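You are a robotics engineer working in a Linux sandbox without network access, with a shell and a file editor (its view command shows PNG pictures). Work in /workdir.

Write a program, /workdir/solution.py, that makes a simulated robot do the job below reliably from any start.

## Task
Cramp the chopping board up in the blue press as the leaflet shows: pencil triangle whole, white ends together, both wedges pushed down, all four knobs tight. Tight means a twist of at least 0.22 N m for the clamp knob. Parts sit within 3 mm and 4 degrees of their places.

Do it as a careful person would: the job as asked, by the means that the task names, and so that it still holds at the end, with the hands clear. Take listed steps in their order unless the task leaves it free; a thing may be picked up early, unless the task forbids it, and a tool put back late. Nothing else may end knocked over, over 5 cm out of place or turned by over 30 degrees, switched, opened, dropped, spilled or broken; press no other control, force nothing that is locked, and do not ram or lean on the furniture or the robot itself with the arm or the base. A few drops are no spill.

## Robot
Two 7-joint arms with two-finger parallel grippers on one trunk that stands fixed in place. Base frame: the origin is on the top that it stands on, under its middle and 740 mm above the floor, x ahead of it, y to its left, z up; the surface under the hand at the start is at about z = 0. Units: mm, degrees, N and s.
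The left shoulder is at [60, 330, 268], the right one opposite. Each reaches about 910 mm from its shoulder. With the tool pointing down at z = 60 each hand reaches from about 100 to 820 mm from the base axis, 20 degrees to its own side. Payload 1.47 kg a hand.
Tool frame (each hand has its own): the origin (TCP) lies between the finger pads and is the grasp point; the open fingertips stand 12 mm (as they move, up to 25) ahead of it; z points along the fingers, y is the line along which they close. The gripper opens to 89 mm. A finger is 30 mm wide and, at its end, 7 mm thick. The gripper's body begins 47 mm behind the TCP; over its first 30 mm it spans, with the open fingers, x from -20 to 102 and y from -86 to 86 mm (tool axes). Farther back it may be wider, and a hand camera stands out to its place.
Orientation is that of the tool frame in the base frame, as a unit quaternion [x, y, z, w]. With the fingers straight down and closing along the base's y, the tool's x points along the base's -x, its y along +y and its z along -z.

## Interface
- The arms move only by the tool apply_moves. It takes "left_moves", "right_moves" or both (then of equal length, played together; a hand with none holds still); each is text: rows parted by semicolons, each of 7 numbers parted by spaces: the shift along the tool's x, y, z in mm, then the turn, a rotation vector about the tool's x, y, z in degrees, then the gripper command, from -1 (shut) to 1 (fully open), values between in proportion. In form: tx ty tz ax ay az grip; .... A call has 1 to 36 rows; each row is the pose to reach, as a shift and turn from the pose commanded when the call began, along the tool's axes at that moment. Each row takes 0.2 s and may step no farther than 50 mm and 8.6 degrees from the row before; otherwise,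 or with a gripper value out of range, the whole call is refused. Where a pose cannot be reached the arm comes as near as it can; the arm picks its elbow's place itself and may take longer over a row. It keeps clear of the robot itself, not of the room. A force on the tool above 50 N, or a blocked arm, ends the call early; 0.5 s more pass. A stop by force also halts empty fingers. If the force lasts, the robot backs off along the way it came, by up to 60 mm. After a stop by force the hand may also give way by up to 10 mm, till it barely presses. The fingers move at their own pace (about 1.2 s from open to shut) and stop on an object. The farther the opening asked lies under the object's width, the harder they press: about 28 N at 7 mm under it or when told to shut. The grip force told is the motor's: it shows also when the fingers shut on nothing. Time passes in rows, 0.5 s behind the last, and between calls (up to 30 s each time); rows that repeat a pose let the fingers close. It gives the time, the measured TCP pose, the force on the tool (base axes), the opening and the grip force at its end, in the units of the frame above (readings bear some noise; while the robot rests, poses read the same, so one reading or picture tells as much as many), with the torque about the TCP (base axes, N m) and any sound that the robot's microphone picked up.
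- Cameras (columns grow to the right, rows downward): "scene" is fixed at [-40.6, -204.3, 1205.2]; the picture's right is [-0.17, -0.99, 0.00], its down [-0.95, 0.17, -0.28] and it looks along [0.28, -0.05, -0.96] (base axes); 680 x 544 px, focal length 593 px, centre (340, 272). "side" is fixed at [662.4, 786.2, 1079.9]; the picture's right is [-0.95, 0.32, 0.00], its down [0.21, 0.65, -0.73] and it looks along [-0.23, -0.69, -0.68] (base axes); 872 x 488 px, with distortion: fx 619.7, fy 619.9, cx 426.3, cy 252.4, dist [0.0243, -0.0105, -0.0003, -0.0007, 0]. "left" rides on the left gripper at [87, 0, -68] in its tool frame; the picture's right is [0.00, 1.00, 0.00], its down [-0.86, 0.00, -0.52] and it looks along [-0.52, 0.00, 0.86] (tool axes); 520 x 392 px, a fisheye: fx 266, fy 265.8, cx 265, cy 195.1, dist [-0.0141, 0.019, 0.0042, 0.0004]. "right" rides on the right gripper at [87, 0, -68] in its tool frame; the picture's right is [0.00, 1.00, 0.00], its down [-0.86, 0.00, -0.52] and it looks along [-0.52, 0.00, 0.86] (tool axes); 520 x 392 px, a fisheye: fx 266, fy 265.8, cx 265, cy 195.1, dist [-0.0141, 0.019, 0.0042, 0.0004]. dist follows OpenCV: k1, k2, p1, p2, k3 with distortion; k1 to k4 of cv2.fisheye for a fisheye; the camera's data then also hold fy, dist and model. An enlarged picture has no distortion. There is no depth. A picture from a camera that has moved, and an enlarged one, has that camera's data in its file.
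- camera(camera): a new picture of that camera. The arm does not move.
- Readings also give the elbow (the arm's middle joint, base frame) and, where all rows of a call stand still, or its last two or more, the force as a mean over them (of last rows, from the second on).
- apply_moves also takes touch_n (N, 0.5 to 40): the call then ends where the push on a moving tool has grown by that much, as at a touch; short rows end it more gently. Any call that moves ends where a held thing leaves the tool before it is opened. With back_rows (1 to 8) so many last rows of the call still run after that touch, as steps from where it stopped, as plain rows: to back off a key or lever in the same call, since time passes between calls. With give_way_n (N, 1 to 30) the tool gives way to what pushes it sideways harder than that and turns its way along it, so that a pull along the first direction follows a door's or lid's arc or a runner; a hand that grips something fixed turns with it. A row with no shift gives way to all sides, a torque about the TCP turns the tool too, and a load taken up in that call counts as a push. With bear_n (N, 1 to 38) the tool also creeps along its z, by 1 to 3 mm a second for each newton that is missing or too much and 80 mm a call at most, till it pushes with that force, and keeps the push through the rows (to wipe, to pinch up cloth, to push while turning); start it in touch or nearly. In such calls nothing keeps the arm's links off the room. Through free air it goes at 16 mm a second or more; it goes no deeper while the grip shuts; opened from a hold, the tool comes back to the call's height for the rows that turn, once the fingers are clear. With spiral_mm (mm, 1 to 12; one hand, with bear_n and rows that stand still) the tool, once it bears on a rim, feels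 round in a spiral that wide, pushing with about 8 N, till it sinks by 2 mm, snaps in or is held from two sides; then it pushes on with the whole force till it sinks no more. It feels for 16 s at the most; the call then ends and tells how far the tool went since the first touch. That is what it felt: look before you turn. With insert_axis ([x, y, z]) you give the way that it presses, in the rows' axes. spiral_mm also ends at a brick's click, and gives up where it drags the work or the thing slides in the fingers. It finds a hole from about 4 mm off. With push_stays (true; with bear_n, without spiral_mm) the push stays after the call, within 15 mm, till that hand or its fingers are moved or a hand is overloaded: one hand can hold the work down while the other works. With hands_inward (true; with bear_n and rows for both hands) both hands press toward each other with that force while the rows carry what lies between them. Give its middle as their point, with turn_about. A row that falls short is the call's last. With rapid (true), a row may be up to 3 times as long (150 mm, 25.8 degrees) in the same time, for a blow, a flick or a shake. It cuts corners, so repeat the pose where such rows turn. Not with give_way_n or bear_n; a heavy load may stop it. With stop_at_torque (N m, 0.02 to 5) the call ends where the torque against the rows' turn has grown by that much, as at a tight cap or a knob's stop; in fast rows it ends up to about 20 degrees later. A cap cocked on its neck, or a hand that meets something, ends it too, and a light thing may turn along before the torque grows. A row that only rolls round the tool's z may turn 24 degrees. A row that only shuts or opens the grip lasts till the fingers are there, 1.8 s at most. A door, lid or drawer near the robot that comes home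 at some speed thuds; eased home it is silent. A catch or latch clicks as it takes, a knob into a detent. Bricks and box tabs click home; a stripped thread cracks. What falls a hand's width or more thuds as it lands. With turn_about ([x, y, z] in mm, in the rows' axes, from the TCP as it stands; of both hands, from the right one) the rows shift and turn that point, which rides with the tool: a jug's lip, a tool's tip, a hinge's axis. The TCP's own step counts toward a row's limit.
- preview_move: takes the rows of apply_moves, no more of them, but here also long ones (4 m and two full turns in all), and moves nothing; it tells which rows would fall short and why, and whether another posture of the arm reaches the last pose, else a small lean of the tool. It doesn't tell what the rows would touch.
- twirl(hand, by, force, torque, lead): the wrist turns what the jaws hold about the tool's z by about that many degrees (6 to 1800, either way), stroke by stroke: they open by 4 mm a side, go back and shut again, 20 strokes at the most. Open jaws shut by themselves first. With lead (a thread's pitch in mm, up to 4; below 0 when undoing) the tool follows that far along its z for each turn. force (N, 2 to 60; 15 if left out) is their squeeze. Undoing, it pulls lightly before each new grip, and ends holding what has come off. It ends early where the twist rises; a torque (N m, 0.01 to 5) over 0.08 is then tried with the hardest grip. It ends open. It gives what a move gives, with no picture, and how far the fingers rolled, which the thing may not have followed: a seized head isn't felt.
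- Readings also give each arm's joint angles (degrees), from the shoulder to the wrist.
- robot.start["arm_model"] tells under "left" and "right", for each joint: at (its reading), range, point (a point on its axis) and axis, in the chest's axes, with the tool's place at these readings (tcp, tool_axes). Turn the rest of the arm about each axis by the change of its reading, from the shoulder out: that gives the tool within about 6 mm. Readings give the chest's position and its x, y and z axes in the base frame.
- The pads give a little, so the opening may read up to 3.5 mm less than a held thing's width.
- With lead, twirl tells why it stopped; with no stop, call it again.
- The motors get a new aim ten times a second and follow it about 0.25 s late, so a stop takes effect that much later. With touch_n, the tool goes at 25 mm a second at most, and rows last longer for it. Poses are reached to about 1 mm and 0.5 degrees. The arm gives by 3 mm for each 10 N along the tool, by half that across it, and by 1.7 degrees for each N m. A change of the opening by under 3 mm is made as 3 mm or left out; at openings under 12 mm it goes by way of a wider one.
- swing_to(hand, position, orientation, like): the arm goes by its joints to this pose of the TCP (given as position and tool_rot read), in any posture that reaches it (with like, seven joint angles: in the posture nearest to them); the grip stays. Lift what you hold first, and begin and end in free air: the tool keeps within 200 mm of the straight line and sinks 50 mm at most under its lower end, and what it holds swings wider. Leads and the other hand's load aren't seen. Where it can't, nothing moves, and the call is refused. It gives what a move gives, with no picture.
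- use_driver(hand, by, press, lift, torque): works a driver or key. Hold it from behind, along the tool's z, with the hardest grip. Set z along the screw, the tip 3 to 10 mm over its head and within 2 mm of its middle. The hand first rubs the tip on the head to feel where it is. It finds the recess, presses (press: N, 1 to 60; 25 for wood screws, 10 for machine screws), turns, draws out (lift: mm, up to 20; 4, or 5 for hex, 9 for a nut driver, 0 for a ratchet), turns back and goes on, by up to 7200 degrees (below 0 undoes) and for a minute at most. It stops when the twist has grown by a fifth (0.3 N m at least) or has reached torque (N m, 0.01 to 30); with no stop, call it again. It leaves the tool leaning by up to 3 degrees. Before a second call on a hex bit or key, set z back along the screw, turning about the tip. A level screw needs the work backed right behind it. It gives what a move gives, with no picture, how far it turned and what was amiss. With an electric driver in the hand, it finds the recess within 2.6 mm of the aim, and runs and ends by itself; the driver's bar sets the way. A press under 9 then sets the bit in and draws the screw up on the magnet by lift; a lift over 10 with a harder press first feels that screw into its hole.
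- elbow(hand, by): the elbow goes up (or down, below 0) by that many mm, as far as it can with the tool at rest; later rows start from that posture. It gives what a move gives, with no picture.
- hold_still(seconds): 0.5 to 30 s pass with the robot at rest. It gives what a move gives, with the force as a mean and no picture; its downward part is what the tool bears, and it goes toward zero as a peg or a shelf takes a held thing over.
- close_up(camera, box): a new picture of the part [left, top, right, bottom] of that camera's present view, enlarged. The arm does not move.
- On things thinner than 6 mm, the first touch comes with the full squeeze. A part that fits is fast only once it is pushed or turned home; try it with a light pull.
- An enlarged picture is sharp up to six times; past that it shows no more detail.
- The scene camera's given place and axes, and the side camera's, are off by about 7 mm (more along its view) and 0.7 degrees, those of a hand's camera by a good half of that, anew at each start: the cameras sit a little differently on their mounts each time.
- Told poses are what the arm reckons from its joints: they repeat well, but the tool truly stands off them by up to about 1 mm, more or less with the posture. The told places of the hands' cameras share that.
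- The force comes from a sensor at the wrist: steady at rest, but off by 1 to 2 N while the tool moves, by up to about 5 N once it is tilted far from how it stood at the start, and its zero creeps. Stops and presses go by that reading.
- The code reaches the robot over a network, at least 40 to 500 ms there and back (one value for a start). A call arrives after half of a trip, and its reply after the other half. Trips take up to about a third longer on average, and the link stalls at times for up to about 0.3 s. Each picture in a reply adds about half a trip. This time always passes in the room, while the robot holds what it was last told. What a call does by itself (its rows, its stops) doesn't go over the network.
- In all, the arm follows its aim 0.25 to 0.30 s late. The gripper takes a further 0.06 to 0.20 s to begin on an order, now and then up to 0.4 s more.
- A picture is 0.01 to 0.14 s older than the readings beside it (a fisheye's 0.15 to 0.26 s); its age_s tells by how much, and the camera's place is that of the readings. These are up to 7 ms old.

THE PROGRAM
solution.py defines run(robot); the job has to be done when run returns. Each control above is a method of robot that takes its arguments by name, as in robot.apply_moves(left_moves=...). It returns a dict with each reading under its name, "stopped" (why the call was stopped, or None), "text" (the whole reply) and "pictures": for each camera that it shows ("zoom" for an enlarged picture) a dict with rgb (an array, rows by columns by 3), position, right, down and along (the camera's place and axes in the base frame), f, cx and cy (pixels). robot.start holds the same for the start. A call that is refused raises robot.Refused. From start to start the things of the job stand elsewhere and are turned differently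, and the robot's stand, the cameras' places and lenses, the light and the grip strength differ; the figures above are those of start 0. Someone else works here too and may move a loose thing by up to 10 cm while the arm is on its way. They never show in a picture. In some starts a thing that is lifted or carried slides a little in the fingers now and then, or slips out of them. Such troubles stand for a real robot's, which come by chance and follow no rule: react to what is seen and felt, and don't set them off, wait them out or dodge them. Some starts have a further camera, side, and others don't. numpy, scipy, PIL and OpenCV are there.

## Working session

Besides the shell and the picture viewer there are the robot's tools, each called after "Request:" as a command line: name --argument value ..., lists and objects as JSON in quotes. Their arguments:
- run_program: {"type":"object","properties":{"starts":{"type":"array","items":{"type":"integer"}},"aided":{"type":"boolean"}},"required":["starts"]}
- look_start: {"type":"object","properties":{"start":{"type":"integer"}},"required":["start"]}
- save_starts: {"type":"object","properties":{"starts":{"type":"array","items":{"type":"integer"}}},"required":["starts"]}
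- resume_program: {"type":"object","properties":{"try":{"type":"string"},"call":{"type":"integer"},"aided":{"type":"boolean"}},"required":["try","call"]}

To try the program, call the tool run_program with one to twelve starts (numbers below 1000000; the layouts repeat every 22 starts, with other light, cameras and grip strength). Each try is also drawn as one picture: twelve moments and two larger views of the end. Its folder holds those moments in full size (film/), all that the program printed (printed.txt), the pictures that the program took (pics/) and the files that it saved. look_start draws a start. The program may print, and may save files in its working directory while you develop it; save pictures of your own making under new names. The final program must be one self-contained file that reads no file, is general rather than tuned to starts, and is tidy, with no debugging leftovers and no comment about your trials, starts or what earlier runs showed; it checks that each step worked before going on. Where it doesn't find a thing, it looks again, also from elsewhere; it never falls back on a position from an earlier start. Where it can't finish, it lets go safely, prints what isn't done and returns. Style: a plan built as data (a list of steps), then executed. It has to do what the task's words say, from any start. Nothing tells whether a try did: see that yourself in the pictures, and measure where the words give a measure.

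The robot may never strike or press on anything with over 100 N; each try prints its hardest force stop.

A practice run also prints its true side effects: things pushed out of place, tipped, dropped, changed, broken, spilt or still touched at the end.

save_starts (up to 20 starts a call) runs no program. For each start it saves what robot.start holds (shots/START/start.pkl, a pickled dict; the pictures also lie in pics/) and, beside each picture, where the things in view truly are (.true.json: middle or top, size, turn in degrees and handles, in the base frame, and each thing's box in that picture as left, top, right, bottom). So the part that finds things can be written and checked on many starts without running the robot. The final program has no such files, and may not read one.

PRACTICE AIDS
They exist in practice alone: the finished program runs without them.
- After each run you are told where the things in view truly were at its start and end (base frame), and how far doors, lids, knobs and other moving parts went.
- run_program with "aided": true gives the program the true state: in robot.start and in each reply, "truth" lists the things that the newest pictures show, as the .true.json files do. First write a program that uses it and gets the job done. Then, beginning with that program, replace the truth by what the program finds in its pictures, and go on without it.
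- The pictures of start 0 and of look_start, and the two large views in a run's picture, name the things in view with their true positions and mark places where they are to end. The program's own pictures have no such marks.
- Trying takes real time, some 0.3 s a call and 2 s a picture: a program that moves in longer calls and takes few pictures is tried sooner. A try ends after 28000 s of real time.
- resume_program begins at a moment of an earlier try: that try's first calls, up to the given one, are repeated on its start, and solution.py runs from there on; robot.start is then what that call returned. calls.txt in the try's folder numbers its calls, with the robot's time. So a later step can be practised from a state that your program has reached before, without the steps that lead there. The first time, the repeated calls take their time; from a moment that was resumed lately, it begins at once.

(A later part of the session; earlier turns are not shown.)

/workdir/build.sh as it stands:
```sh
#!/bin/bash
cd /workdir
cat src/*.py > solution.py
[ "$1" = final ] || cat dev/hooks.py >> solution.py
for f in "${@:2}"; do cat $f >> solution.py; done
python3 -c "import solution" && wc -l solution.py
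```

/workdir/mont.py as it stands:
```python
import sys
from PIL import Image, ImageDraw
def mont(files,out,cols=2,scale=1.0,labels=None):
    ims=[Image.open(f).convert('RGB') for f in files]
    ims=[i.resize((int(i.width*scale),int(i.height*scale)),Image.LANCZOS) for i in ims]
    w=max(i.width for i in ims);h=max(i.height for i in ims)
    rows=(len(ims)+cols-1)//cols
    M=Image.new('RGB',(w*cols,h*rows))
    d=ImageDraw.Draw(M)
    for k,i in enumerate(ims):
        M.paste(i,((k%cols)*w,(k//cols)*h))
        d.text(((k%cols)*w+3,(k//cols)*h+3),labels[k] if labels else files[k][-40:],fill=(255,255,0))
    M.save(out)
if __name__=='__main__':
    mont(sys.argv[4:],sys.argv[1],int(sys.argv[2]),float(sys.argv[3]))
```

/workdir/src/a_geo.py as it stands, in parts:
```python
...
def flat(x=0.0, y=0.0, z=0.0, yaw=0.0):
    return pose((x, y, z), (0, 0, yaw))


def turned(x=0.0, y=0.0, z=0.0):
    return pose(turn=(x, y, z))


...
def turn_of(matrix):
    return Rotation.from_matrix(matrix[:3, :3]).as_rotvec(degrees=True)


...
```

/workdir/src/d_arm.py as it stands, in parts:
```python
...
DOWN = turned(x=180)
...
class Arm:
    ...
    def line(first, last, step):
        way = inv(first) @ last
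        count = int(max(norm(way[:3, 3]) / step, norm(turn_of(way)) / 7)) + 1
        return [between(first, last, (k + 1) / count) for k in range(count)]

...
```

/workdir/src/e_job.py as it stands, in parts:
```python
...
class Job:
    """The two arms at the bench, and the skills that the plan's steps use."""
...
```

Request:
run_program --starts '[0,4]'

```text
start 0: the program ran to its end; ended at 59 s after 29 calls; force stops 0; side effects: none; picture: runs/013_start0/film.png
truly, at the start (base frame, mm): marked stave middle [238.0, -575.0, 10.0], turned 104.0 degrees; marked stave middle [241.0, -19.0, 10.0], turned 86.0 degrees; marked stave middle [214.0, -490.0, 10.0], turned -94.0 degrees; marked stave middle [247.0, 131.0, 10.0], turned -90.0 degrees; marked stave middle [265.0, -664.0, 10.0], turned 93.0 degrees; marked stave middle [259.0, 49.0, 10.0], turned -91.0 degrees; green packing strip middle [437.0, -165.0, 9.0], turned -19.0 degrees; clamping bar middle [297.0, 191.0, 11.0], turned -2.0 degrees; red wedge middle [589.0, 13.0, 30.0], turned 21.0 degrees; green packing strip middle [441.0, -428.0, 9.0], turned 19.0 degrees; clamping bar middle [485.0, -821.0, 11.0], turned -174.0 degrees; red wedge middle [327.0, 264.0, 30.0], turned -160.0 degrees; clamp knob middle [425.0, -747.0, 15.0], turned 9.0 degrees; clamp knob middle [531.0, -565.0, 15.0], turned 93.0 degrees; clamp knob middle [556.0, -679.0, 15.0], turned -150.0 degrees; clamp knob middle [426.0, 126.0, 15.0], turned -119.0 degrees
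truly, at the end (base frame, mm): marked stave middle [238.0, -575.0, 10.0], turned 104.0 degrees; marked stave middle [241.0, -19.0, 10.0], turned 86.0 degrees; marked stave middle [214.0, -490.0, 10.0], turned -94.0 degrees; marked stave middle [247.0, 131.0, 10.0], turned -90.0 degrees; marked stave middle [265.0, -664.0, 10.0], turned 93.0 degrees; marked stave middle [259.0, 49.0, 10.0], turned -91.0 degrees; green packing strip middle [437.0, -165.0, 9.0], turned -19.0 degrees; clamping bar middle [297.0, 191.0, 11.0], turned -2.0 degrees; red wedge middle [589.0, 13.0, 30.0], turned 21.0 degrees; green packing strip middle [441.0, -428.0, 9.0], turned 19.0 degrees; clamping bar middle [485.0, -821.0, 11.0], turned -174.0 degrees; red wedge middle [327.0, 264.0, 30.0], turned -160.0 degrees; clamp knob middle [425.0, -747.0, 15.0], turned 9.0 degrees; clamp knob middle [531.0, -565.0, 15.0], turned 93.0 degrees; clamp knob middle [556.0, -679.0, 15.0], turned -150.0 degrees; clamp knob middle [426.0, 126.0, 15.0], turned -119.0 degrees

start 4: the program ran to its end; ended at 592 s after 288 calls; force stops 0; side effects: none; picture: runs/013_start4/film.png
truly, at the start (base frame, mm): marked stave middle [292.0, -600.0, 10.0], turned -89.0 degrees; marked stave middle [285.0, -15.0, 10.0], turned 92.0 degrees; marked stave middle [212.0, -501.0, 10.0], turned -114.0 degrees; marked stave middle [326.0, 122.0, 10.0], turned -88.0 degrees; marked stave middle [167.0, -683.0, 10.0], turned 75.0 degrees; marked stave middle [315.0, 55.0, 10.0], turned -90.0 degrees; green packing strip middle [484.0, -132.0, 9.0], turned -168.0 degrees; clamping bar middle [426.0, 194.0, 11.0], turned 2.0 degrees; red wedge middle [318.0, 274.0, 30.0], turned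 82.0 degrees; green packing strip middle [492.0, -388.0, 9.0], turned 8.0 degrees; clamping bar middle [425.0, -790.0, 11.0], turned -4.0 degrees; red wedge middle [646.0, 55.0, 30.0], turned 132.0 degrees; clamp knob middle [450.0, -549.0, 15.0], turned -35.0 degrees; clamp knob middle [513.0, -715.0, 15.0], turned 146.0 degrees; clamp knob middle [337.0, -671.0, 15.0], turned 96.0 degrees; clamp knob middle [514.0, 105.0, 15.0], turned -89.0 degrees
truly, at the end (base frame, mm): marked stave middle [315.0, -161.0, 40.0], turned -90.0 degrees; marked stave middle [316.0, -200.0, 40.0], turned -90.0 degrees; marked stave middle [316.0, -241.0, 40.0], turned -90.0 degrees; marked stave middle [316.0, -283.0, 40.0], turned -90.0 degrees; marked stave middle [316.0, -324.0, 40.0], turned -90.0 degrees; marked stave middle [316.0, -363.0, 40.0], turned -90.0 degrees; green packing strip middle [316.0, -396.0, 39.0], turned 91.0 degrees; clamping bar middle [426.0, 194.0, 11.0], turned 2.0 degrees; red wedge middle [318.0, 274.0, 30.0], turned 82.0 degrees; green packing strip middle [315.0, -136.0, 39.0], turned 90.0 degrees; clamping bar middle [425.0, -790.0, 11.0], turned -4.0 degrees; red wedge middle [646.0, 55.0, 30.0], turned 132.0 degrees; clamp knob middle [450.0, -549.0, 15.0], turned -35.0 degrees; clamp knob middle [513.0, -715.0, 15.0], turned 146.0 degrees; clamp knob middle [337.0, -671.0, 15.0], turned 96.0 degrees; clamp knob middle [514.0, 105.0, 15.0], turned -89.0 degrees
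```

```bash
cd /workdir; grep -v '^$' runs/013_start0/printed.txt | cut -c1-260 | tail -30; echo; grep -v '^$' runs/013_start4/printed.txt | cut -c1-230 | sed -n '24,100p'
```

```text
    if attempt(lambda: step.skill(job, **step.details)):
                       ~~~~~~~~~~^^^^^^^^^^^^^^^^^^^^^
  File "solution.py", line 1490, in skill
    st.skill(job, **k)
    ~~~~~~~~^^^^^^^^^^
  File "solution.py", line 1036, in survey
    arm.travel(arm.from_polar(radius, bearing, height, twist, 0, 0))
    ~~~~~~~~~~^^^^^^^^^^^^^^^^^^^^^^^^^^^^^^^^^^^^^^^^^^^^^^^^^^^^^^
  File "solution.py", line 1451, in g
    r = f(*a, **k)
  File "solution.py", line 839, in travel
    self.follow([tool for first, last in zip(stops, stops[1:]) if not np.allclose(first, last, atol=0.02)
    ~~~~~~~~~~~^^^^^^^^^^^^^^^^^^^^^^^^^^^^^^^^^^^^^^^^^^^^^^^^^^^^^^^^^^^^^^^^^^^^^^^^^^^^^^^^^^^^^^^^^^
                 for tool in self.line(first, last, 45)] or [goal])
                 ^^^^^^^^^^^^^^^^^^^^^^^^^^^^^^^^^^^^^^^^^^^^^^^^^^
  File "solution.py", line 786, in follow
    if self.play([(*way[:3, 3], *turn_of(way)) for way in ways + ways[-1:] * rest], **options):
       ~~~~~~~~~^^^^^^^^^^^^^^^^^^^^^^^^^^^^^^^^^^^^^^^^^^^^^^^^^^^^^^^^^^^^^^^^^^^^^^^^^^^^^^
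  File "solution.py", line 778, in play
    self.read(self.robot.apply_moves(**{f"{self.side}_moves": text}, **options))
              ~~~~~~~~~~~~~~~~~~~~~~^^^^^^^^^^^^^^^^^^^^^^^^^^^^^^^^^^^^^^^^^^^
  File "solution.py", line 1481, in f
    r = getattr(s.r, n)(*a, **k)
           ~~~~~~~~~~~~^^
Refused: row 1 steps farther than a row can; nothing moved
END calls 29 pics 11 t58.4 real42

#25   travel(left (310.5,-218.3,180.0 y174.6 t0.0)) -> None err[ 0.3  0.3 -0.3] q[  39.   32.   34.   86.  -19.   67. -108.]
#26   look(left) ->  pic10
#27   travel(left (310.5,-218.3,180.0 y-65.4 t0.0)) -> None err[ 0.1  0.1 -0.3] q[54. 28. 15. 88. -8. 65.  4.]
#28   look(left) ->  pic11
#29   travel(left (310.5,-218.3,180.0 y54.6 t0.0)) -> None err[ 0.7 -0.2  0. ] q[ 68.  28.  -3.  87.   2.  65. 119.]
#30   look(left) ->  pic12
#30   calibrate([] (310.5,-268.3,0.0 y-0.0 t0.0)) -> [(314.4,-270.1,0.0 y-0.2 t0.0),Fit[s0.89 seen0.94 [ 3.9 -1.8 -0.1  3.7 -2.7 -2.9  0.2 -0.1  0.1]]] 
#32   travel(left (150.0,620.0,320.0 y73.0 t0.0)) -> None err[-1. -2.  1.] q[ -8. -53. -40. 130. -31.  94.  36.]
    elbow {'hand': 'right', 'by': 250} [-6.3, -36.3, 17.0, 153.9, 11.6, 61.8, 110.0]
#34   travel(right (340.5,-268.3,190.0 y-107.6 t0.0)) -> None err[ 1.3 -0.5  1.3] q[ -6. -36.  17. 154.  12.  62. 110.]
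#35   look(right) ->  pic13
#36   travel(right (340.5,-268.3,190.0 y12.4 t0.0)) -> None err[-0.1  0.3  0.1] q[ 18. -35.  -6. 154.  -4.  61.   3.]
#37   look(right) ->  pic14
#38   travel(right (340.5,-268.3,190.0 y132.4 t0.0)) -> None err[-0.1 -0.1  0.1] q[  45.  -40.  -30.  154.  -21.   64. -101.]
#39   look(right) ->  pic15
#39   calibrate([] (310.5,-268.3,0.0 y-0.0 t0.0)) -> [(314.1,-268.9,0.0 y0.1 t0.0),Fit[s0.90 seen0.94 [ 3.6 -0.6  0.1 -2.4 -2.7 -3.6  0.2  0.1 -0.2]]] 
    press(314.1,-268.9,0.0 y0.1 t0.0)    leaflet(588.8,-253.5,0.0 y8.5 t0.0)    rack(489.8,25.3,0.0 y0.4 t0.0)    column(60.0,330.0,0.0 y0.0 t0.0)    column(60.0,-330.0,0.0 y0.0 t0.0)    column(0.0,0.0,0.0 y0.0 t0.0)    stave 1(29
    missing []
#39 t91 ===== lay a strip at the side fence {'name': 'strip', 'y': 134, 'depth': 12, 'gap': 16.5} real84
#39 t91 >> fetch(strip right 12)
#41   travel(right (483.4,-329.0,136.3 y-82.2 t20.0)) -> None err[ 0.1  0.1 -0. ] q[ 11.  -1.  -2. 135. -27.  49. 109.]
#42   look(right) ->  pic16
#42   locate(right strip(491.3,-387.0,9.0 y97.8 t0.0) -82.25) -> True strip(491.0,-387.1,9.0 y97.8 t0.0)
#42 t124 >> pick_up(right strip(491.0,-387.1,9.0 y97.8 t0.0) G[5.9 (492.3,-397.0,31.3 y-82.2 t0.0) o36])
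#43   travel(right (492.3,-397.0,61.3 y-82.2 t0.0)) -> None err[-0.   0.  -0.1] q[  2.  10. -10. 135.   3.  34.  71.]
#44   grip(right 36.00) -> None | (492.2,-397.0,61.2 y-82.0 t0.2) f[ 0.6 -0.3  0.4] m[6 9 1] w36.0
#45   feel(right (492.3,-397.0,31.3 y-82.2 t0.0) 5 5) -> False | (492.4,-397.2,31.6 y-82.5 t0.3) f[ 0.5 -0.2  0.2] m[3 7 1] w36.0
#46   grip(right 0) -> None | (492.4,-397.2,31.6 y-82.5 t0.3) f[ 0.6 -0.1  0.4] m[3 8 1] w16.0
#46   lose(strip(491.0,-387.1,9.0 y97.8 t0.0)) -> None 
#47   fetch(strip right 12) -> right 
#47 t132 >> lower_onto_rails(right (0.0,134.0,39.0 y0.0 t0.0) 16.50 0)
#48   travel(right (324.2,-151.4,131.6 y0.1 t0.0)) -> None err[ 0.1 -1.1  0.8] q[ 30. -22.   4. 156.   2.  46.  32.]
#49   look(right) ->  pic17
       check_hold Fit[s0.96 seen0.38 [ 0.1 -0.3  0.4 -0.5 -0.3]]
#49   check_hold(right) -> None hold(-10.2,-0.2,22.8 y-0.3 t0.5)[-0.   0.5  0.3]
#51   feel(right (323.9,-151.7,65.9 y-0.2 t0.5) 3) -> False | (323.7,-151.8,66.0 y-0.1 t0.7) f[ 0.4 -0.5 -0.2] m[8 6 0] w16.0 part(-0.2,117.3,43.1 y0.1 t0.3)
#52   feel(right (323.9,-151.7,58.9 y-0.2 t0.5) 3 1.50) -> True | (324.1,-151.7,61.9 y-0.1 t0.6) f[ 0.2 -0.6  0.1] m[10  7  3] w16.0 part(0.2,117.4,39.0 y0.1 t0.4)
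#53   grip(right 19.50) -> None | (324.1,-151.6,61.8 y-0.1 t0.6) f[ 0.3 -0.6  0.6] m[11  4  1] w18.9
#54 t145 >> shove(right strip(314.1,-151.6,39.0 y0.2 t0.4) (0.0,134.0,39.0 y0.0 t0.0))
#56   grip(right 80) -> None | (314.0,-126.1,95.7 y0.0 t12.4) f[ 0.2 -0.8  0.2] m[12  3  1] w80.0
#57   feel(right (313.9,-126.2,64.5 y0.1 t12.0) 4) -> False | (314.0,-126.5,64.5 y-0.0 t11.9) f[ 0.4 -0.5  0.3] m[8 5 2] w80.0
#58   feel(right (313.8,-102.0,64.5 y0.1 t12.0) 5 2) -> True | (314.0,-107.0,63.9 y0.2 t11.9) f[ 0.5 -2.8  1.1] m[1 8 1] w80.9
#59   shove(right strip(314.1,-151.6,39.0 y0.2 t0.4) (0.0,134.0,39.0 y0.0 t0.0)) -> -0.01 
#60   travel(right (255.4,-135.0,166.3 y0.1 t20.0)) -> None err[ 0.5 -0.5 -0.4] q[ 35. -51.  23. 170.   4.  46.  50.]
#61   look(right) ->  pic18
       inspect Fit[s1.00 seen1.00 [ 0.1 -0.8  0.2]]
#61   inspect(right strip(313.9,-134.9,39.0 y0.1 t0.0) (0.0,134.0,39.0 y0.0 t0.0)) -> (0.1,133.2,39.0 y0.2 t0.0) strip(314.0,-135.8,39.0 y0.3 t0.0)
#61 t157 ===== lay stave 1 {'name': 'stave 1', 'y': np.float64(109.0), 'depth': 13, 'gap': 16.5} real137
#61 t157 >> fetch(stave 1 right 13)
#62   travel(right (233.6,-600.8,136.3 y1.4 t20.0)) -> None err[-2.2  0.   2. ] q[-15. -46. -59. 161. -30.  42. -46.]
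#63   look(right) ->  pic19
#63   locate(right stave 1(292.0,-599.4,10.0 y1.4 t0.0) 1.41) -> True stave 1(291.6,-599.2,10.0 y1.3 t0.0)
#63 t161 >> pick_up(right stave 1(291.6,-599.2,10.0 y1.3 t0.0) G[5.5 (331.6,-598.3,31.8 y1.3 t0.0) o54])
#64   travel(right (331.6,-598.3,61.8 y1.3 t0.0)) -> None err[ 0.6 -0.1  0.1] q[ 17.   3. -61. 147.   5.  32. -50.]
#65   grip(right 54.00) -> None | (332.2,-598.5,62.3 y1.3 t0.3) f[ 0.6 -0.3  0.3] m[5 9 0] w54.0
#66   feel(right (331.6,-598.3,31.8 y1.3 t0.0) 5 5) -> False | (331.5,-598.1,31.4 y1.3 t0.3) f[0.1 0.  0.2] m[1 1 1] w54.0
#67   grip(right 0) -> None | (331.5,-598.2,31.4 y1.3 t0.3) f[ 0.2 -0.1  1.1] m[ 8  5 -2] w34.1
#67   lose(stave 1(291.6,-599.2,10.0 y1.3 t0.0)) -> None 
#68   fetch(stave 1 right 13) -> right 
#68 t170 >> lower_onto_rails(right (0.0,109.0,40.0 y0.0 t0.0) 16.50 0)
#69   travel(right (349.9,-176.4,131.4 y0.1 t0.0)) -> None err[-0.1  0.5 -2.6] q[ 41. -19. -13. 154.  -6.  46.  32.]
#70   look(right) ->  pic20
       check_hold Fit[s1.00 seen0.44 [-0.2 -0.3  0.7  0.3 -0.1]]
#70   check_hold(right) -> None hold(-40.1,-0.2,22.3 y-0.1 t0.3)[-0.  -0.3  0.1]
#72   feel(right (350.2,-176.7,66.1 y-0.0 t0.3) 3) -> False | (350.7,-176.6,65.9 y0.0 t0.3) f[ 0.4 -0.3 -0.8] m[6 2 1] w34.1 part(-3.5,92.5,43.8 y0.0 t0.0)
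#73   feel(right (361.2,-176.7,66.1 y-0.0 t0.3) 3 1) -> True | (355.2,-176.5,65.7 y0.0 t0.4) f[-0.2 -0.4 -0.4] m[11  1  1] w34.1 part(1.0,92.7,43.6 y0.0 t0.1)
#74   feel(right (354.2,-176.7,59.1 y-0.0 t0.3) 3 1.50) -> True | (354.9,-176.8,61.7 y0.0 t0.2) f[ 0.2 -0.6  0.9] m[10 -1  0] w34.1 part(0.8,92.4,39.5 y0.0 t0.2)
#75   grip(right 37.60) -> None | (354.9,-176.8,61.6 y0.0 t0.2) f[ 0.3 -0.5  0.4] m[8 4 0] w37.2
#76 t185 >> shove(right stave 1(314.8,-176.6,39.5 y0.1 t0.2) (0.0,109.0,40.0 y0.0 t0.0))
#78   grip(right 80) -> None | (314.4,-160.3,95.3 y-0.0 t11.9) f[ 0.3 -0.2  0.1] m[5 3 1] w80.0
#79   feel(right (313.9,-160.2,66.5 y0.1 t12.0) 4) -> False | (314.2,-160.2,67.1 y0.0 t12.2) f[ 0.4 -0.4  0.2] m[6 6 2] w80.0
#80   feel(right (313.9,-136.0,66.5 y0.1 t12.0) 5 2) -> True | (313.6,-141.2,65.7 y0.1 t11.8) f[ 0.5 -2.   0.6] m[5 2 0] w80.3
#81   shove(right stave 1(314.8,-176.6,39.5 y0.1 t0.2) (0.0,109.0,40.0 y0.0 t0.0)) -> 0.24 
#82   travel(right (255.4,-160.0,166.3 y0.1 t20.0)) -> None err[0.7 0.  0.5] q[ 41. -56.  13. 173.  -5.  49.  52.]
#83   look(right) ->  pic21
       inspect Fit[s1.00 seen1.00 [ 0.6 -0.4 -0. ]]
#83   inspect(right stave 1(313.9,-160.2,40.0 y0.1 t0.0) (0.0,109.0,40.0 y0.0 t0.0)) -> (0.6,108.6,40.0 y-0.0 t0.0) stave 1(314.6,-160.3,40.0 y0.0 t0.0)
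```

```bash
cd /workdir; grep -v '^$' runs/013_start0/printed.txt | cut -c1-200 | head -32; echo; grep -v '^$' runs/013_start4/printed.txt | grep -n "lay stave 6"; grep -v '^$' runs/013_start4/printed.txt | cut -c1-230 | sed -n '/lay stave 6/,$p' | grep -v "^ *[~^]*$" | head -120
```

```text
#0 t0 ===== survey the bench {} real0
#1   travel(right (280.0,-630.0,300.0 y-54.0 t0.0)) -> None err[-0.3 -0.2  0. ] q[-58. -21.   4. 126.   1.  75.  -1.]
#3   travel(left (469.9,-30.0,331.6 y0.0 t25.0)) -> None err[ 0.5  0.  -0.5] q[ 39.  -1.   9. 107. -22.  58.  57.]
#4   look(left) ->  pic1
#5   travel(left (289.9,-30.0,331.6 y0.0 t25.0)) -> None err[-0.4 -0.2 -0.6] q[ 50. -20.  16. 124. -19.  66.  72.]
#6   look(left) ->  pic2
#7   travel(left (289.9,220.0,331.6 y0.0 t25.0)) -> None err[ 0.5 -0.1 -0.4] q[ 46. -65.  -4. 152. -21.  75.  46.]
#8   look(left) ->  pic3
#9   travel(left (469.9,220.0,331.6 y0.0 t25.0)) -> None err[ 0.4  0.2 -0.8] q[ 45. -31. -22. 135. -26.  54.  35.]
#10   look(left) ->  pic4
#11   travel(left (150.0,620.0,320.0 y73.0 t0.0)) -> None err[-1.  -1.7  1.7] q[ -3. -56. -42. 130. -34.  97.  39.]
#12   travel(right (289.9,-780.0,331.6 y0.0 t25.0)) -> None err[0.4 0.4 0.6] q[-56.  -2. -17. 107.  25.  69. -81.]
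#13   look(right) ->  pic5
#14   travel(right (469.9,-780.0,331.6 y0.0 t25.0)) -> None err[ 0.7 -0.9 -0.4] q[-46.  14. -10.  89.  25.  65. -64.]
#15   look(right) ->  pic6
#16   travel(right (469.9,-530.0,331.6 y0.0 t25.0)) -> None err[0.  0.5 0.7] q[-37. -21.   5. 128.  18.  53. -40.]
#17   look(right) ->  pic7
#18   travel(right (289.9,-560.0,331.6 y0.0 t25.0)) -> None err[ 0.2  0.6 -1. ] q[-44. -45. -10. 143.  14.  66. -56.]
#19   look(right) ->  pic8
#20   travel(right (389.9,-280.0,331.6 y0.0 t25.0)) -> None err[-0.7 -0.5  0.6] q[-29. -58.  27. 146.  30.  64. -17.]
#21   look(right) ->  pic9
#22   travel(right (280.0,-630.0,300.0 y-54.0 t0.0)) -> None err[-0.4  0.4 -0.8] q[-68. -21.  12. 126.   5.  75.  -4.]
#24   travel(left (268.2,-223.1,180.0 y170.6 t0.0)) -> None err[-2.8  0.6  0.1] q[  80.   26.  -12.   91.    6.   64. -124.]
#25   look(left) ->  pic10
#26   travel(left (268.2,-223.1,180.0 y-69.4 t0.0)) -> None err[-2.4  0.9  0.3] q[  81.   26.  -14.   91.    7.   64. -107.]
#27   look(left) ->  pic11
!!CRASH Traceback (most recent call last):
  File "solution.py", line 1505, in run
    try: _run(_Robot(robot))
         ~~~~^^^^^^^^^^^^^^^
  File "solution.py", line 1417, in run
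    if attempt(lambda: step.skill(job, **step.details)):

247:#195 t416 ===== lay stave 6 {'name': 'stave 6', 'y': np.float64(-93.0), 'depth': 9, 'gap': 10.5, 'floor': 45.5} real363
#195 t416 ===== lay stave 6 {'name': 'stave 6', 'y': np.float64(-93.0), 'depth': 9, 'gap': 10.5, 'floor': 45.5} real363
#195 t416 >> fetch(stave 6 right 9)
#196   travel(right (255.6,55.0,136.3 y0.1 t20.0)) -> None err[ 0.7  0.2 -1.5] q[ 47.  -3.  22. 139. -28.  40.  91.]
#197   look(right) ->  pic36
#197   locate(right stave 6(314.1,55.0,10.0 y0.1 t0.0) 0.07) -> True stave 6(314.0,55.1,10.0 y0.1 t0.0)
#197 t420 >> pick_up(right stave 6(314.0,55.1,10.0 y0.1 t0.0) G[5.9 (334.0,55.2,35.0 y0.1 t0.0) o62])
#198   travel(right (334.0,55.2,57.0 y0.1 t0.0)) -> None err[ 0.4 -1.1  0.4] q[ 44.  16.  11. 128.  -5.  36.  58.]
#199   grip(right 62.00) -> None | (334.3,54.1,57.5 y-0.1 t0.2) f[ 0.4 -0.4  0.4] m[9 7 1] w62.0
#200   feel(right (334.0,55.2,35.0 y0.1 t0.0) 5 5) -> False | (334.0,55.3,34.8 y-0.1 t0.4) f[ 0.2 -0.4  0.6] m[8 4 1] w62.0
#201   grip(right 0) -> None | (333.9,54.9,34.0 y0.3 t0.4) f[ 0.6 -0.4  0.4] m[7 0 1] w42.0
#201   lose(stave 6(314.0,55.1,10.0 y0.1 t0.0)) -> None 
#202   fetch(stave 6 right 9) -> right 
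#202 t429 >> lower_onto_rails(right (0.0,-93.0,40.0 y0.0 t0.0) 10.50 45.50)
#203   travel(right (330.3,-372.4,133.9 y0.1 t0.0)) -> None err[ 0.1  0.3 -0.2] q[ 11. -34. -21. 162. -15.  52.   3.]
#204   look(right) ->  pic37
       check_hold Fit[s0.96 seen0.52 [-0.4 -0.4  0.2 -0.4  0.1]]
#204   check_hold(right) -> None hold(-20.4,-0.5,24.0 y0.1 t0.4)[-0.   0.4 -0.1]
#206   feel(right (330.5,-372.8,69.5 y0.2 t0.4) 3) -> False | (330.8,-373.1,69.7 y0.1 t0.5) f[ 0.4 -0.3 -0.4] m[6 5 2] w42.0 part(-3.7,-103.6,45.5 y-0.0 t0.2)
#207   feel(right (341.5,-372.8,69.5 y0.2 t0.4) 3 1) -> True | (334.8,-372.9,69.0 y0.1 t0.5) f[-0.1 -0.3 -0.5] m[9 6 4] w42.0 part(0.3,-103.4,44.8 y-0.0 t0.2)
#208   feel(right (333.8,-372.8,69.5 y0.2 t0.4) 3 1.50) -> False | (334.0,-373.2,70.0 y0.1 t0.1) f[ 0.4 -0.6 -0.8] m[12  5  1] w42.0 part(-0.7,-103.8,45.9 y-0.0 t0.3)
#209   grip(right 45.50) -> None | (334.1,-373.2,70.0 y0.1 t0.1) f[ 0.2 -0.2  0.8] m[5 5 1] w45.2
#210 t443 >> shove(right stave 6(313.6,-372.8,45.9 y0.1 t0.3) (0.0,-93.0,40.0 y0.0 t0.0))
#212   grip(right 80) -> None | (314.0,-360.5,95.6 y0.1 t11.6) f[ 0.5 -0.4  0.9] m[5 8 3] w80.3
#213   feel(right (314.3,-360.4,69.5 y0.1 t12.0) 4) -> False | (313.7,-359.9,69.5 y0.0 t12.4) f[ 0.6 -0.5  0.5] m[ 7 11  4] w80.3
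#214   feel(right (314.2,-342.0,69.5 y0.1 t12.0) 5 2) -> True | (314.8,-346.7,69.4 y0.1 t11.9) f[-0.1 -2.9  0.4] m[2 7 1] w80.9
#215   shove(right stave 6(313.6,-372.8,45.9 y0.1 t0.3) (0.0,-93.0,40.0 y0.0 t0.0)) -> -0.30 
#216   travel(right (314.4,-420.4,166.3 y90.1 t20.0)) -> None err[ 0.   0.3 -0.2] q[ 29. -51. -57. 153. -23.  68. -94.]
#217   look(right) ->  pic38
       inspect Fit[s0.99 seen1.00 [ 0.9  0.3 -0. ]]
#217   inspect(right stave 6(314.3,-361.6,40.0 y0.1 t0.0) (0.0,-93.0,40.0 y0.0 t0.0)) -> (0.9,-92.7,40.0 y-0.0 t0.0) stave 6(315.2,-361.6,40.0 y0.1 t0.0)
#217 t456 ===== lay the second strip {'name': 'strip', 'y': -122, 'depth': 7, 'gap': 1, 'floor': 51.5} real403
#217 t456 >> fetch(strip right 7)
#218   travel(right (496.0,-189.0,136.3 y102.3 t20.0)) -> None err[ 0.2 -0.   0.7] q[ 115.  -24. -102.  128.   -4.   47.  -87.]
#219   look(right) ->  pic39
#219   locate(right strip(483.6,-131.8,9.0 y102.3 t0.0) 102.25) -> True strip(483.1,-131.2,9.0 y102.5 t0.0)
#219 t459 >> pick_up(right strip(483.1,-131.2,9.0 y102.5 t0.0) G[5.8 (481.0,-121.4,36.3 y102.5 t0.0) o36])
#220   travel(right (481.0,-121.4,58.3 y102.5 t0.0)) -> None err[-0.5 -0.  -0.4] q[ 153.  -26. -126.  127.  -33.   42.  -52.]
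#221   grip(right 36.00) -> None | (480.5,-121.4,57.9 y102.3 t0.2) f[ 0.6 -0.1  0.6] m[ 3 10  1] w35.6
#222   feel(right (481.0,-121.4,36.3 y102.5 t0.0) 5 5) -> False | (481.0,-121.8,35.9 y102.8 t0.2) f[ 0.4 -0.3  0.8] m[8 7 1] w35.6
#223   grip(right 0) -> None | (480.9,-121.8,35.8 y102.8 t0.2) f[ 0.3 -0.5  0.6] m[9 4 2] w16.0
#223   lose(strip(483.1,-131.2,9.0 y102.5 t0.0)) -> None 
#224   fetch(strip right 7) -> right 
#224 t467 >> lower_onto_rails(right (0.0,-122.0,39.0 y0.0 t0.0) 1 51.50)
#225   travel(right (323.9,-391.9,135.8 y0.1 t0.0)) -> None err[-0.2  0.2  1.5] q[ 126.   44. -137.  161.   33.   59.  -39.]
#226   look(right) ->  pic40
       check_hold Fit[s0.93 seen0.38 [-2.1 -0.2  0.1 -0.7 -0.3]]
#226   check_hold(right) -> None hold(-11.8,-0.2,26.7 y-0.3 t0.7)[-0.   0.7  0.3]
#228   feel(right (325.8,-395.2,76.8 y-0.2 t0.7) 3) -> False | (326.2,-395.1,77.3 y-0.1 t0.6) f[ 0.3 -0.2  0.4] m[5 6 1] w16.0 part(0.4,-125.9,50.4 y0.1 t0.2)
#229   feel(right (325.8,-392.2,76.8 y-0.2 t0.7) 3 1.50) -> False | (326.1,-392.2,77.1 y-0.1 t1.0) f[ 0.8 -0.4  0.4] m[ 7 12  3] w16.0 part(0.4,-123.2,50.2 y0.1 t0.4)
#230   grip(right 19.50) -> None | (326.1,-392.2,77.1 y-0.1 t1.0) f[ 0.6 -0.5  0.5] m[ 8 11  2] w18.9
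#232   travel(right (255.8,-391.0,166.3 y0.1 t20.0)) -> None err[ 0.2 -1.2  0.2] q[ 128.   94. -155.  181.   41.   81.  -54.]
#233   look(right) ->  pic41
       inspect Fit[s0.15 seen1.00 [ 1.4 -0.9 -0.9]]
#233   lose(strip(314.7,-392.2,50.2 y0.2 t0.4)) -> None 
!!TROUBLE the strip is not seen at its place
#233 t482 >> recover()
#233 t482 ===== lay the second strip {'name': 'strip', 'y': -122, 'depth': 7, 'gap': 1, 'floor': 51.5} real427
#233 t482 >> fetch(strip right 7)
#233 t482 >> search(stripNone)
#234   travel(right (256.2,-392.2,236.3 y0.0 t20.0)) -> None err[-0.1  0.1  0.3] q[ 128.   85. -165.  169.   30.   83.  -49.]
#235   look(right) ->  pic42
#236   travel(right (314.7,-450.7,236.3 y90.0 t20.0)) -> None err[ 0.5  0.1 -0.7] q[ 114.   31. -157.  141.   25.   84. -143.]
#237   look(right) ->  pic43
#239   travel(right (280.0,-630.0,300.0 y-54.0 t0.0)) -> None err[-0.4  0.1 -0.4] q[  67.   34. -134.  125.   24.   80.  -22.]
#241   travel(left (472.9,-47.1,331.6 y20.0 t25.0)) -> None err[0.2 0.2 2. ] q[ 45.   8.   7.  95. -26.  71.  79.]
#242   look(left) ->  pic44
#243   travel(left (292.9,-47.1,331.6 y20.0 t25.0)) -> None err[-0.  -0.5 -0.8] q[ 60.  -9.  10. 113. -24.  77.  96.]
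#244   look(left) ->  pic45
#245   travel(left (292.9,202.9,331.6 y20.0 t25.0)) -> None err[-0.3  0.4  0.4] q[ 54. -55.  -4. 146. -26.  82.  75.]
#246   look(left) ->  pic46
#247   travel(left (472.9,202.9,331.6 y20.0 t25.0)) -> None err[0.6 0.6 0.9] q[ 51. -25. -21. 129. -32.  62.  62.]
#248   look(left) ->  pic47
    elbow {'hand': 'left', 'by': 250} [-43.8, -38.0, -20.6, 132.7, -12.7, 83.6, 14.2]
#250   travel(left (150.0,620.0,320.0 y73.0 t0.0)) -> None err[-0.4 -2.  -0.7] q[-44. -38. -21. 133. -13.  84.  14.]
#251   travel(right (292.9,-797.1,331.6 y20.0 t25.0)) -> None err[-0.7  0.2 -0.4] q[  64.  -11. -133.   94.   17.   79.  -93.]
#252   look(right) ->  pic48
#253   travel(right (472.9,-797.1,331.6 y20.0 t25.0)) -> None err[ 0.6  0.2 -0.2] q[  93.  -30. -136.   73.    3.   75.  -70.]
#254   look(right) ->  pic49
#255   travel(right (472.9,-547.1,331.6 y20.0 t25.0)) -> None err[-0.2 -0.3  0.8] q[  88.   22. -134.  119.   41.   70.  -78.]
#256   look(right) ->  pic50
#257   travel(right (292.9,-577.1,331.6 y20.0 t25.0)) -> None err[ 0.3 -0.1  0.3] q[  85.   35. -157.  132.   38.   86. -100.]
#258   look(right) ->  pic51
#259   travel(right (392.9,-297.1,331.6 y20.0 t25.0)) -> None err[-0.3 -0.4 -1. ] q[ 110.   72. -144.  142.   58.   94.  -66.]
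#260   look(right) ->  pic52
!!TROUBLE the strip is not to be found
#260 t532 >> recover()
#260 t532 ===== lay the second strip {'name': 'strip', 'y': -122, 'depth': 7, 'gap': 1, 'floor': 51.5} real473
#260 t532 >> fetch(strip right 7)
#260 t532 >> search(stripNone)
#261   travel(right (256.2,-392.2,236.3 y0.0 t20.0)) -> None err[-0.9  0.5  0.4] q[  88.  100. -154.  165.   49.  110.  -77.]
#262   look(right) ->  pic53
#263   travel(right (314.7,-450.7,236.3 y90.0 t20.0)) -> None err[-0.2 -0.4 -0.1] q[  90.   39. -138.  139.   35.   92. -154.]
#264   look(right) ->  pic54
    elbow {'hand': 'right', 'by': 250} [99.2, 22.9, -157.4, 125.8, 8.9, 75.7, -8.1]
#267   travel(right (280.0,-630.0,300.0 y-54.0 t0.0)) -> None err[-0.7  0.1 -0.4] q[  99.   23. -157.  126.    9.   76.   -8.]
#269   travel(left (472.9,-47.1,331.6 y20.0 t25.0)) -> None err[-0.4  0.4 -1.5] q[ 10.  11.  46.  95. -34.  74.  84.]
#270   look(left) ->  pic55
#271   travel(left (292.9,-47.1,331.6 y20.0 t25.0)) -> None err[-0.4 -0.6  0.6] q[ 16. -14.  49. 113. -15.  74.  88.]
#272   look(left) ->  pic56
#273   travel(left (292.9,202.9,331.6 y20.0 t25.0)) -> None err[-0.3 -0.3 -0.5] q[ 24. -58.  15. 148.  -8.  74.  55.]
#274   look(left) ->  pic57
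#275   travel(left (472.9,202.9,331.6 y20.0 t25.0)) -> None err[0.6 1.1 0.2] q[ 13. -24.  10. 130. -15.  56.  49.]
#276   look(left) ->  pic58
#277   travel(left (150.0,620.0,320.0 y73.0 t0.0)) -> None err[-0.7 -0.5 -0.6] q[-23. -45. -34. 132. -23.  88.  25.]
#278   travel(right (292.9,-797.1,331.6 y20.0 t25.0)) -> None err[ 0.3  0.1 -0.1] q[  81.   -9. -153.   93.   21.   80.  -96.]
#279   look(right) ->  pic59
#280   travel(right (472.9,-797.1,331.6 y20.0 t25.0)) -> None err[ 0.4  0.5 -0.2] q[  99.  -28. -146.   73.    8.   76.  -73.]
#281   look(right) ->  pic60
#282   travel(right (472.9,-547.1,331.6 y20.0 t25.0)) -> None err[-0.4  0.   0.3] q[  98.   18. -141.  119.   37.   68.  -76.]
#283   look(right) ->  pic61
#284   travel(right (292.9,-577.1,331.6 y20.0 t25.0)) -> None err[ 0.2  1.3 -0.5] q[  87.   36. -159.  132.   37.   85. -100.]
#285   look(right) ->  pic62
#286   travel(right (392.9,-297.1,331.6 y20.0 t25.0)) -> None err[ 1.  -0.4 -0.3] q[ 110.   72. -144.  142.   58.   93.  -64.]
#287   look(right) ->  pic63
!!TROUBLE the strip is not to be found
#287 t586 >> recover()
#288   travel(right (280.0,-630.0,300.0 y-54.0 t0.0)) -> None err[ 1.1 -0.6 -0.4] q[  52.   44. -126.  123.   34.   87.  -32.]
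Not done: lay the second strip; drive the back wedge; drive the front wedge; push both wedges down; put on the back bar; put on the front bar; screw on a knob; screw on a knob; screw on a knob; screw on a knob; tighten a knob; tig
END calls 288 pics 63 t592.2 real524
```

```bash
cd /workdir
cat > /tmp/x.py <<'EOF'
def run(robot):
    J=Job(robot);a=J.arms['left']
    print(a.tool.round(1),a.joints,robot.start['right_elbow'],robot.start['left_elbow'],robot.start['right_joint angles'])
    print(robot.start['text'][-600:])
    def pv(goal):
        ways=[inv(a.tool)@p for p in a.line(a.tool,goal,45)]
        print(robot.preview_move(left_moves='; '.join(' '.join(f'{v:.2f}' for v in (*w[:3,3],*turn_of(w),1)) for w in ways))['text'][-900:])
    pv(a.tool@turned(z=-100))
    pv(flat(190,-270,90,-90)@DOWN)
    pv(flat(190,-270,170,-90)@DOWN)
    robot.camera(camera='scene')
    print('\n'*3000)
EOF
./build.sh final /tmp/x.py; python3 mont.py v/m.png 2 1.5 runs/013_start4/pics/0{40,41}_right.png 2>&1 | tail -1; ls runs/013_start4/pics | sed -n '80,95p'
```

```text
1436 solution.py
FileNotFoundError: [Errno 2] No such file or directory: 'runs/013_start4/pics/040_right.png'
231_right.png
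238_right.json
238_right.png
252_right.json
252_right.png
254_right.json
254_right.png
262_right.json
262_right.png
269_right.json
269_right.png
271_right.json
271_right.png
273_right.json
273_right.png
279_left.json
```

Request:
resume_program --try "013_start0" --call 24

```text
start 0: the program ran to its end; ended at 57 s after 4 calls; force stops 0; side effects: none; picture: runs/014_start0/film.png
truly, at the start (base frame, mm): marked stave middle [238.0, -575.0, 10.0], turned 104.0 degrees; marked stave middle [241.0, -19.0, 10.0], turned 86.0 degrees; marked stave middle [214.0, -490.0, 10.0], turned -94.0 degrees; marked stave middle [247.0, 131.0, 10.0], turned -90.0 degrees; marked stave middle [265.0, -664.0, 10.0], turned 93.0 degrees; marked stave middle [259.0, 49.0, 10.0], turned -91.0 degrees; green packing strip middle [437.0, -165.0, 9.0], turned -19.0 degrees; clamping bar middle [297.0, 191.0, 11.0], turned -2.0 degrees; red wedge middle [589.0, 13.0, 30.0], turned 21.0 degrees; green packing strip middle [441.0, -428.0, 9.0], turned 19.0 degrees; clamping bar middle [485.0, -821.0, 11.0], turned -174.0 degrees; red wedge middle [327.0, 264.0, 30.0], turned -160.0 degrees; clamp knob middle [425.0, -747.0, 15.0], turned 9.0 degrees; clamp knob middle [531.0, -565.0, 15.0], turned 93.0 degrees; clamp knob middle [556.0, -679.0, 15.0], turned -150.0 degrees; clamp knob middle [426.0, 126.0, 15.0], turned -119.0 degrees
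truly, at the end (base frame, mm): marked stave middle [238.0, -575.0, 10.0], turned 104.0 degrees; marked stave middle [241.0, -19.0, 10.0], turned 86.0 degrees; marked stave middle [214.0, -490.0, 10.0], turned -94.0 degrees; marked stave middle [247.0, 131.0, 10.0], turned -90.0 degrees; marked stave middle [265.0, -664.0, 10.0], turned 93.0 degrees; marked stave middle [259.0, 49.0, 10.0], turned -91.0 degrees; green packing strip middle [437.0, -165.0, 9.0], turned -19.0 degrees; clamping bar middle [297.0, 191.0, 11.0], turned -2.0 degrees; red wedge middle [589.0, 13.0, 30.0], turned 21.0 degrees; green packing strip middle [441.0, -428.0, 9.0], turned 19.0 degrees; clamping bar middle [485.0, -821.0, 11.0], turned -174.0 degrees; red wedge middle [327.0, 264.0, 30.0], turned -160.0 degrees; clamp knob middle [425.0, -747.0, 15.0], turned 9.0 degrees; clamp knob middle [531.0, -565.0, 15.0], turned 93.0 degrees; clamp knob middle [556.0, -679.0, 15.0], turned -150.0 degrees; clamp knob middle [426.0, 126.0, 15.0], turned -119.0 degrees
```

```bash
cd /workdir; grep -v '^$' runs/014_start0/printed.txt | cut -c1-600; ls runs/014_start0/pics | tail -3; ls runs/013_start4/pics | grep png | sed -n '40,48p'; tail -8 runs/013_start0/calls.txt | cut -c1-300
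```

```text
[[-1.000e+00  2.000e-01  0.000e+00  2.654e+02]
 [ 2.000e-01  1.000e+00 -0.000e+00 -2.225e+02]
 [-0.000e+00 -0.000e+00 -1.000e+00  1.801e+02]
 [ 0.000e+00  0.000e+00  0.000e+00  1.000e+00]] [  79.8   25.6  -12.5   91.4    5.9   63.5 -123.8] [52.0, -269.0, 558.9] [101.9, 162.2, 510.0] [-70.5, -21.5, 14.1, 125.8, 5.4, 75.4, -4.7]
ce: 0.1
left_joint angles: [79.8, 25.6, -12.5, 91.4, 5.9, 63.5, -123.8]
left_elbow: [101.9, 162.2, 510.0]
right_position: [279.6, -629.2, 299.4]
right_tool_rot: [0.891, -0.454, 0.0, -0.001]
right_force: [-0.2, 0.1, 0.3]
right_mean force: [-0.13, 0.1, 0.18]
right_moment: [-0.01, -0.03, 0.0]
right_gripper_width: 89.0
right_grasp_force: 0.0
right_joint angles: [-70.5, -21.5, 14.1, 125.8, 5.4, 75.4, -4.7]
right_elbow: [52.0, -269.0, 558.9]
left joints allow a turn about the tool's z of: [60.0, -10.0]
chest position: [0.0, -0.0, 268.0]
chest axes: [[1.0, 0.0, 0.0], [0.0, 1.0, 0.0], [0.0, 0.0, 1.0]]
left hand would fall short: row 3, 4, 5, 6, 7, 8, 9, 10, 11, 12, 13, 14, 15 (row 3: the arm would meet the other arm; short by 0.0 mm and 3.0 degrees; another posture of the arm reaches the last pose)
left hand would fall short: row 3, 4, 5, 6, 7, 8, 9, 10, 11, 12, 13, 14, 15 (row 3: the arm would meet the other arm; short by 8.0 mm and 6.0 degrees; no clear posture reaches the last pose from here; it does with the tool turned by [-11.0, 11.0, 0.0] degrees about the base axes)
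left hand would fall short: row 3, 4, 5, 6, 7, 8, 9, 10, 11, 12, 13, 14, 15 (row 3: the arm would meet the other arm; short by 7.0 mm and 7.0 degrees; no clear posture reaches the last pose from here)
037_scene.json
037_scene.png
231_right.png
238_right.png
252_right.png
254_right.png
262_right.png
269_right.png
271_right.png
273_right.png
279_left.png
21 37.3 s camera
22 45.3 s apply_moves
23 50.4 s apply_moves
24 56.2 s apply_moves
25 56.2 s camera
26 57.5 s apply_moves
27 57.6 s camera
28 58.4 s apply_moves
```

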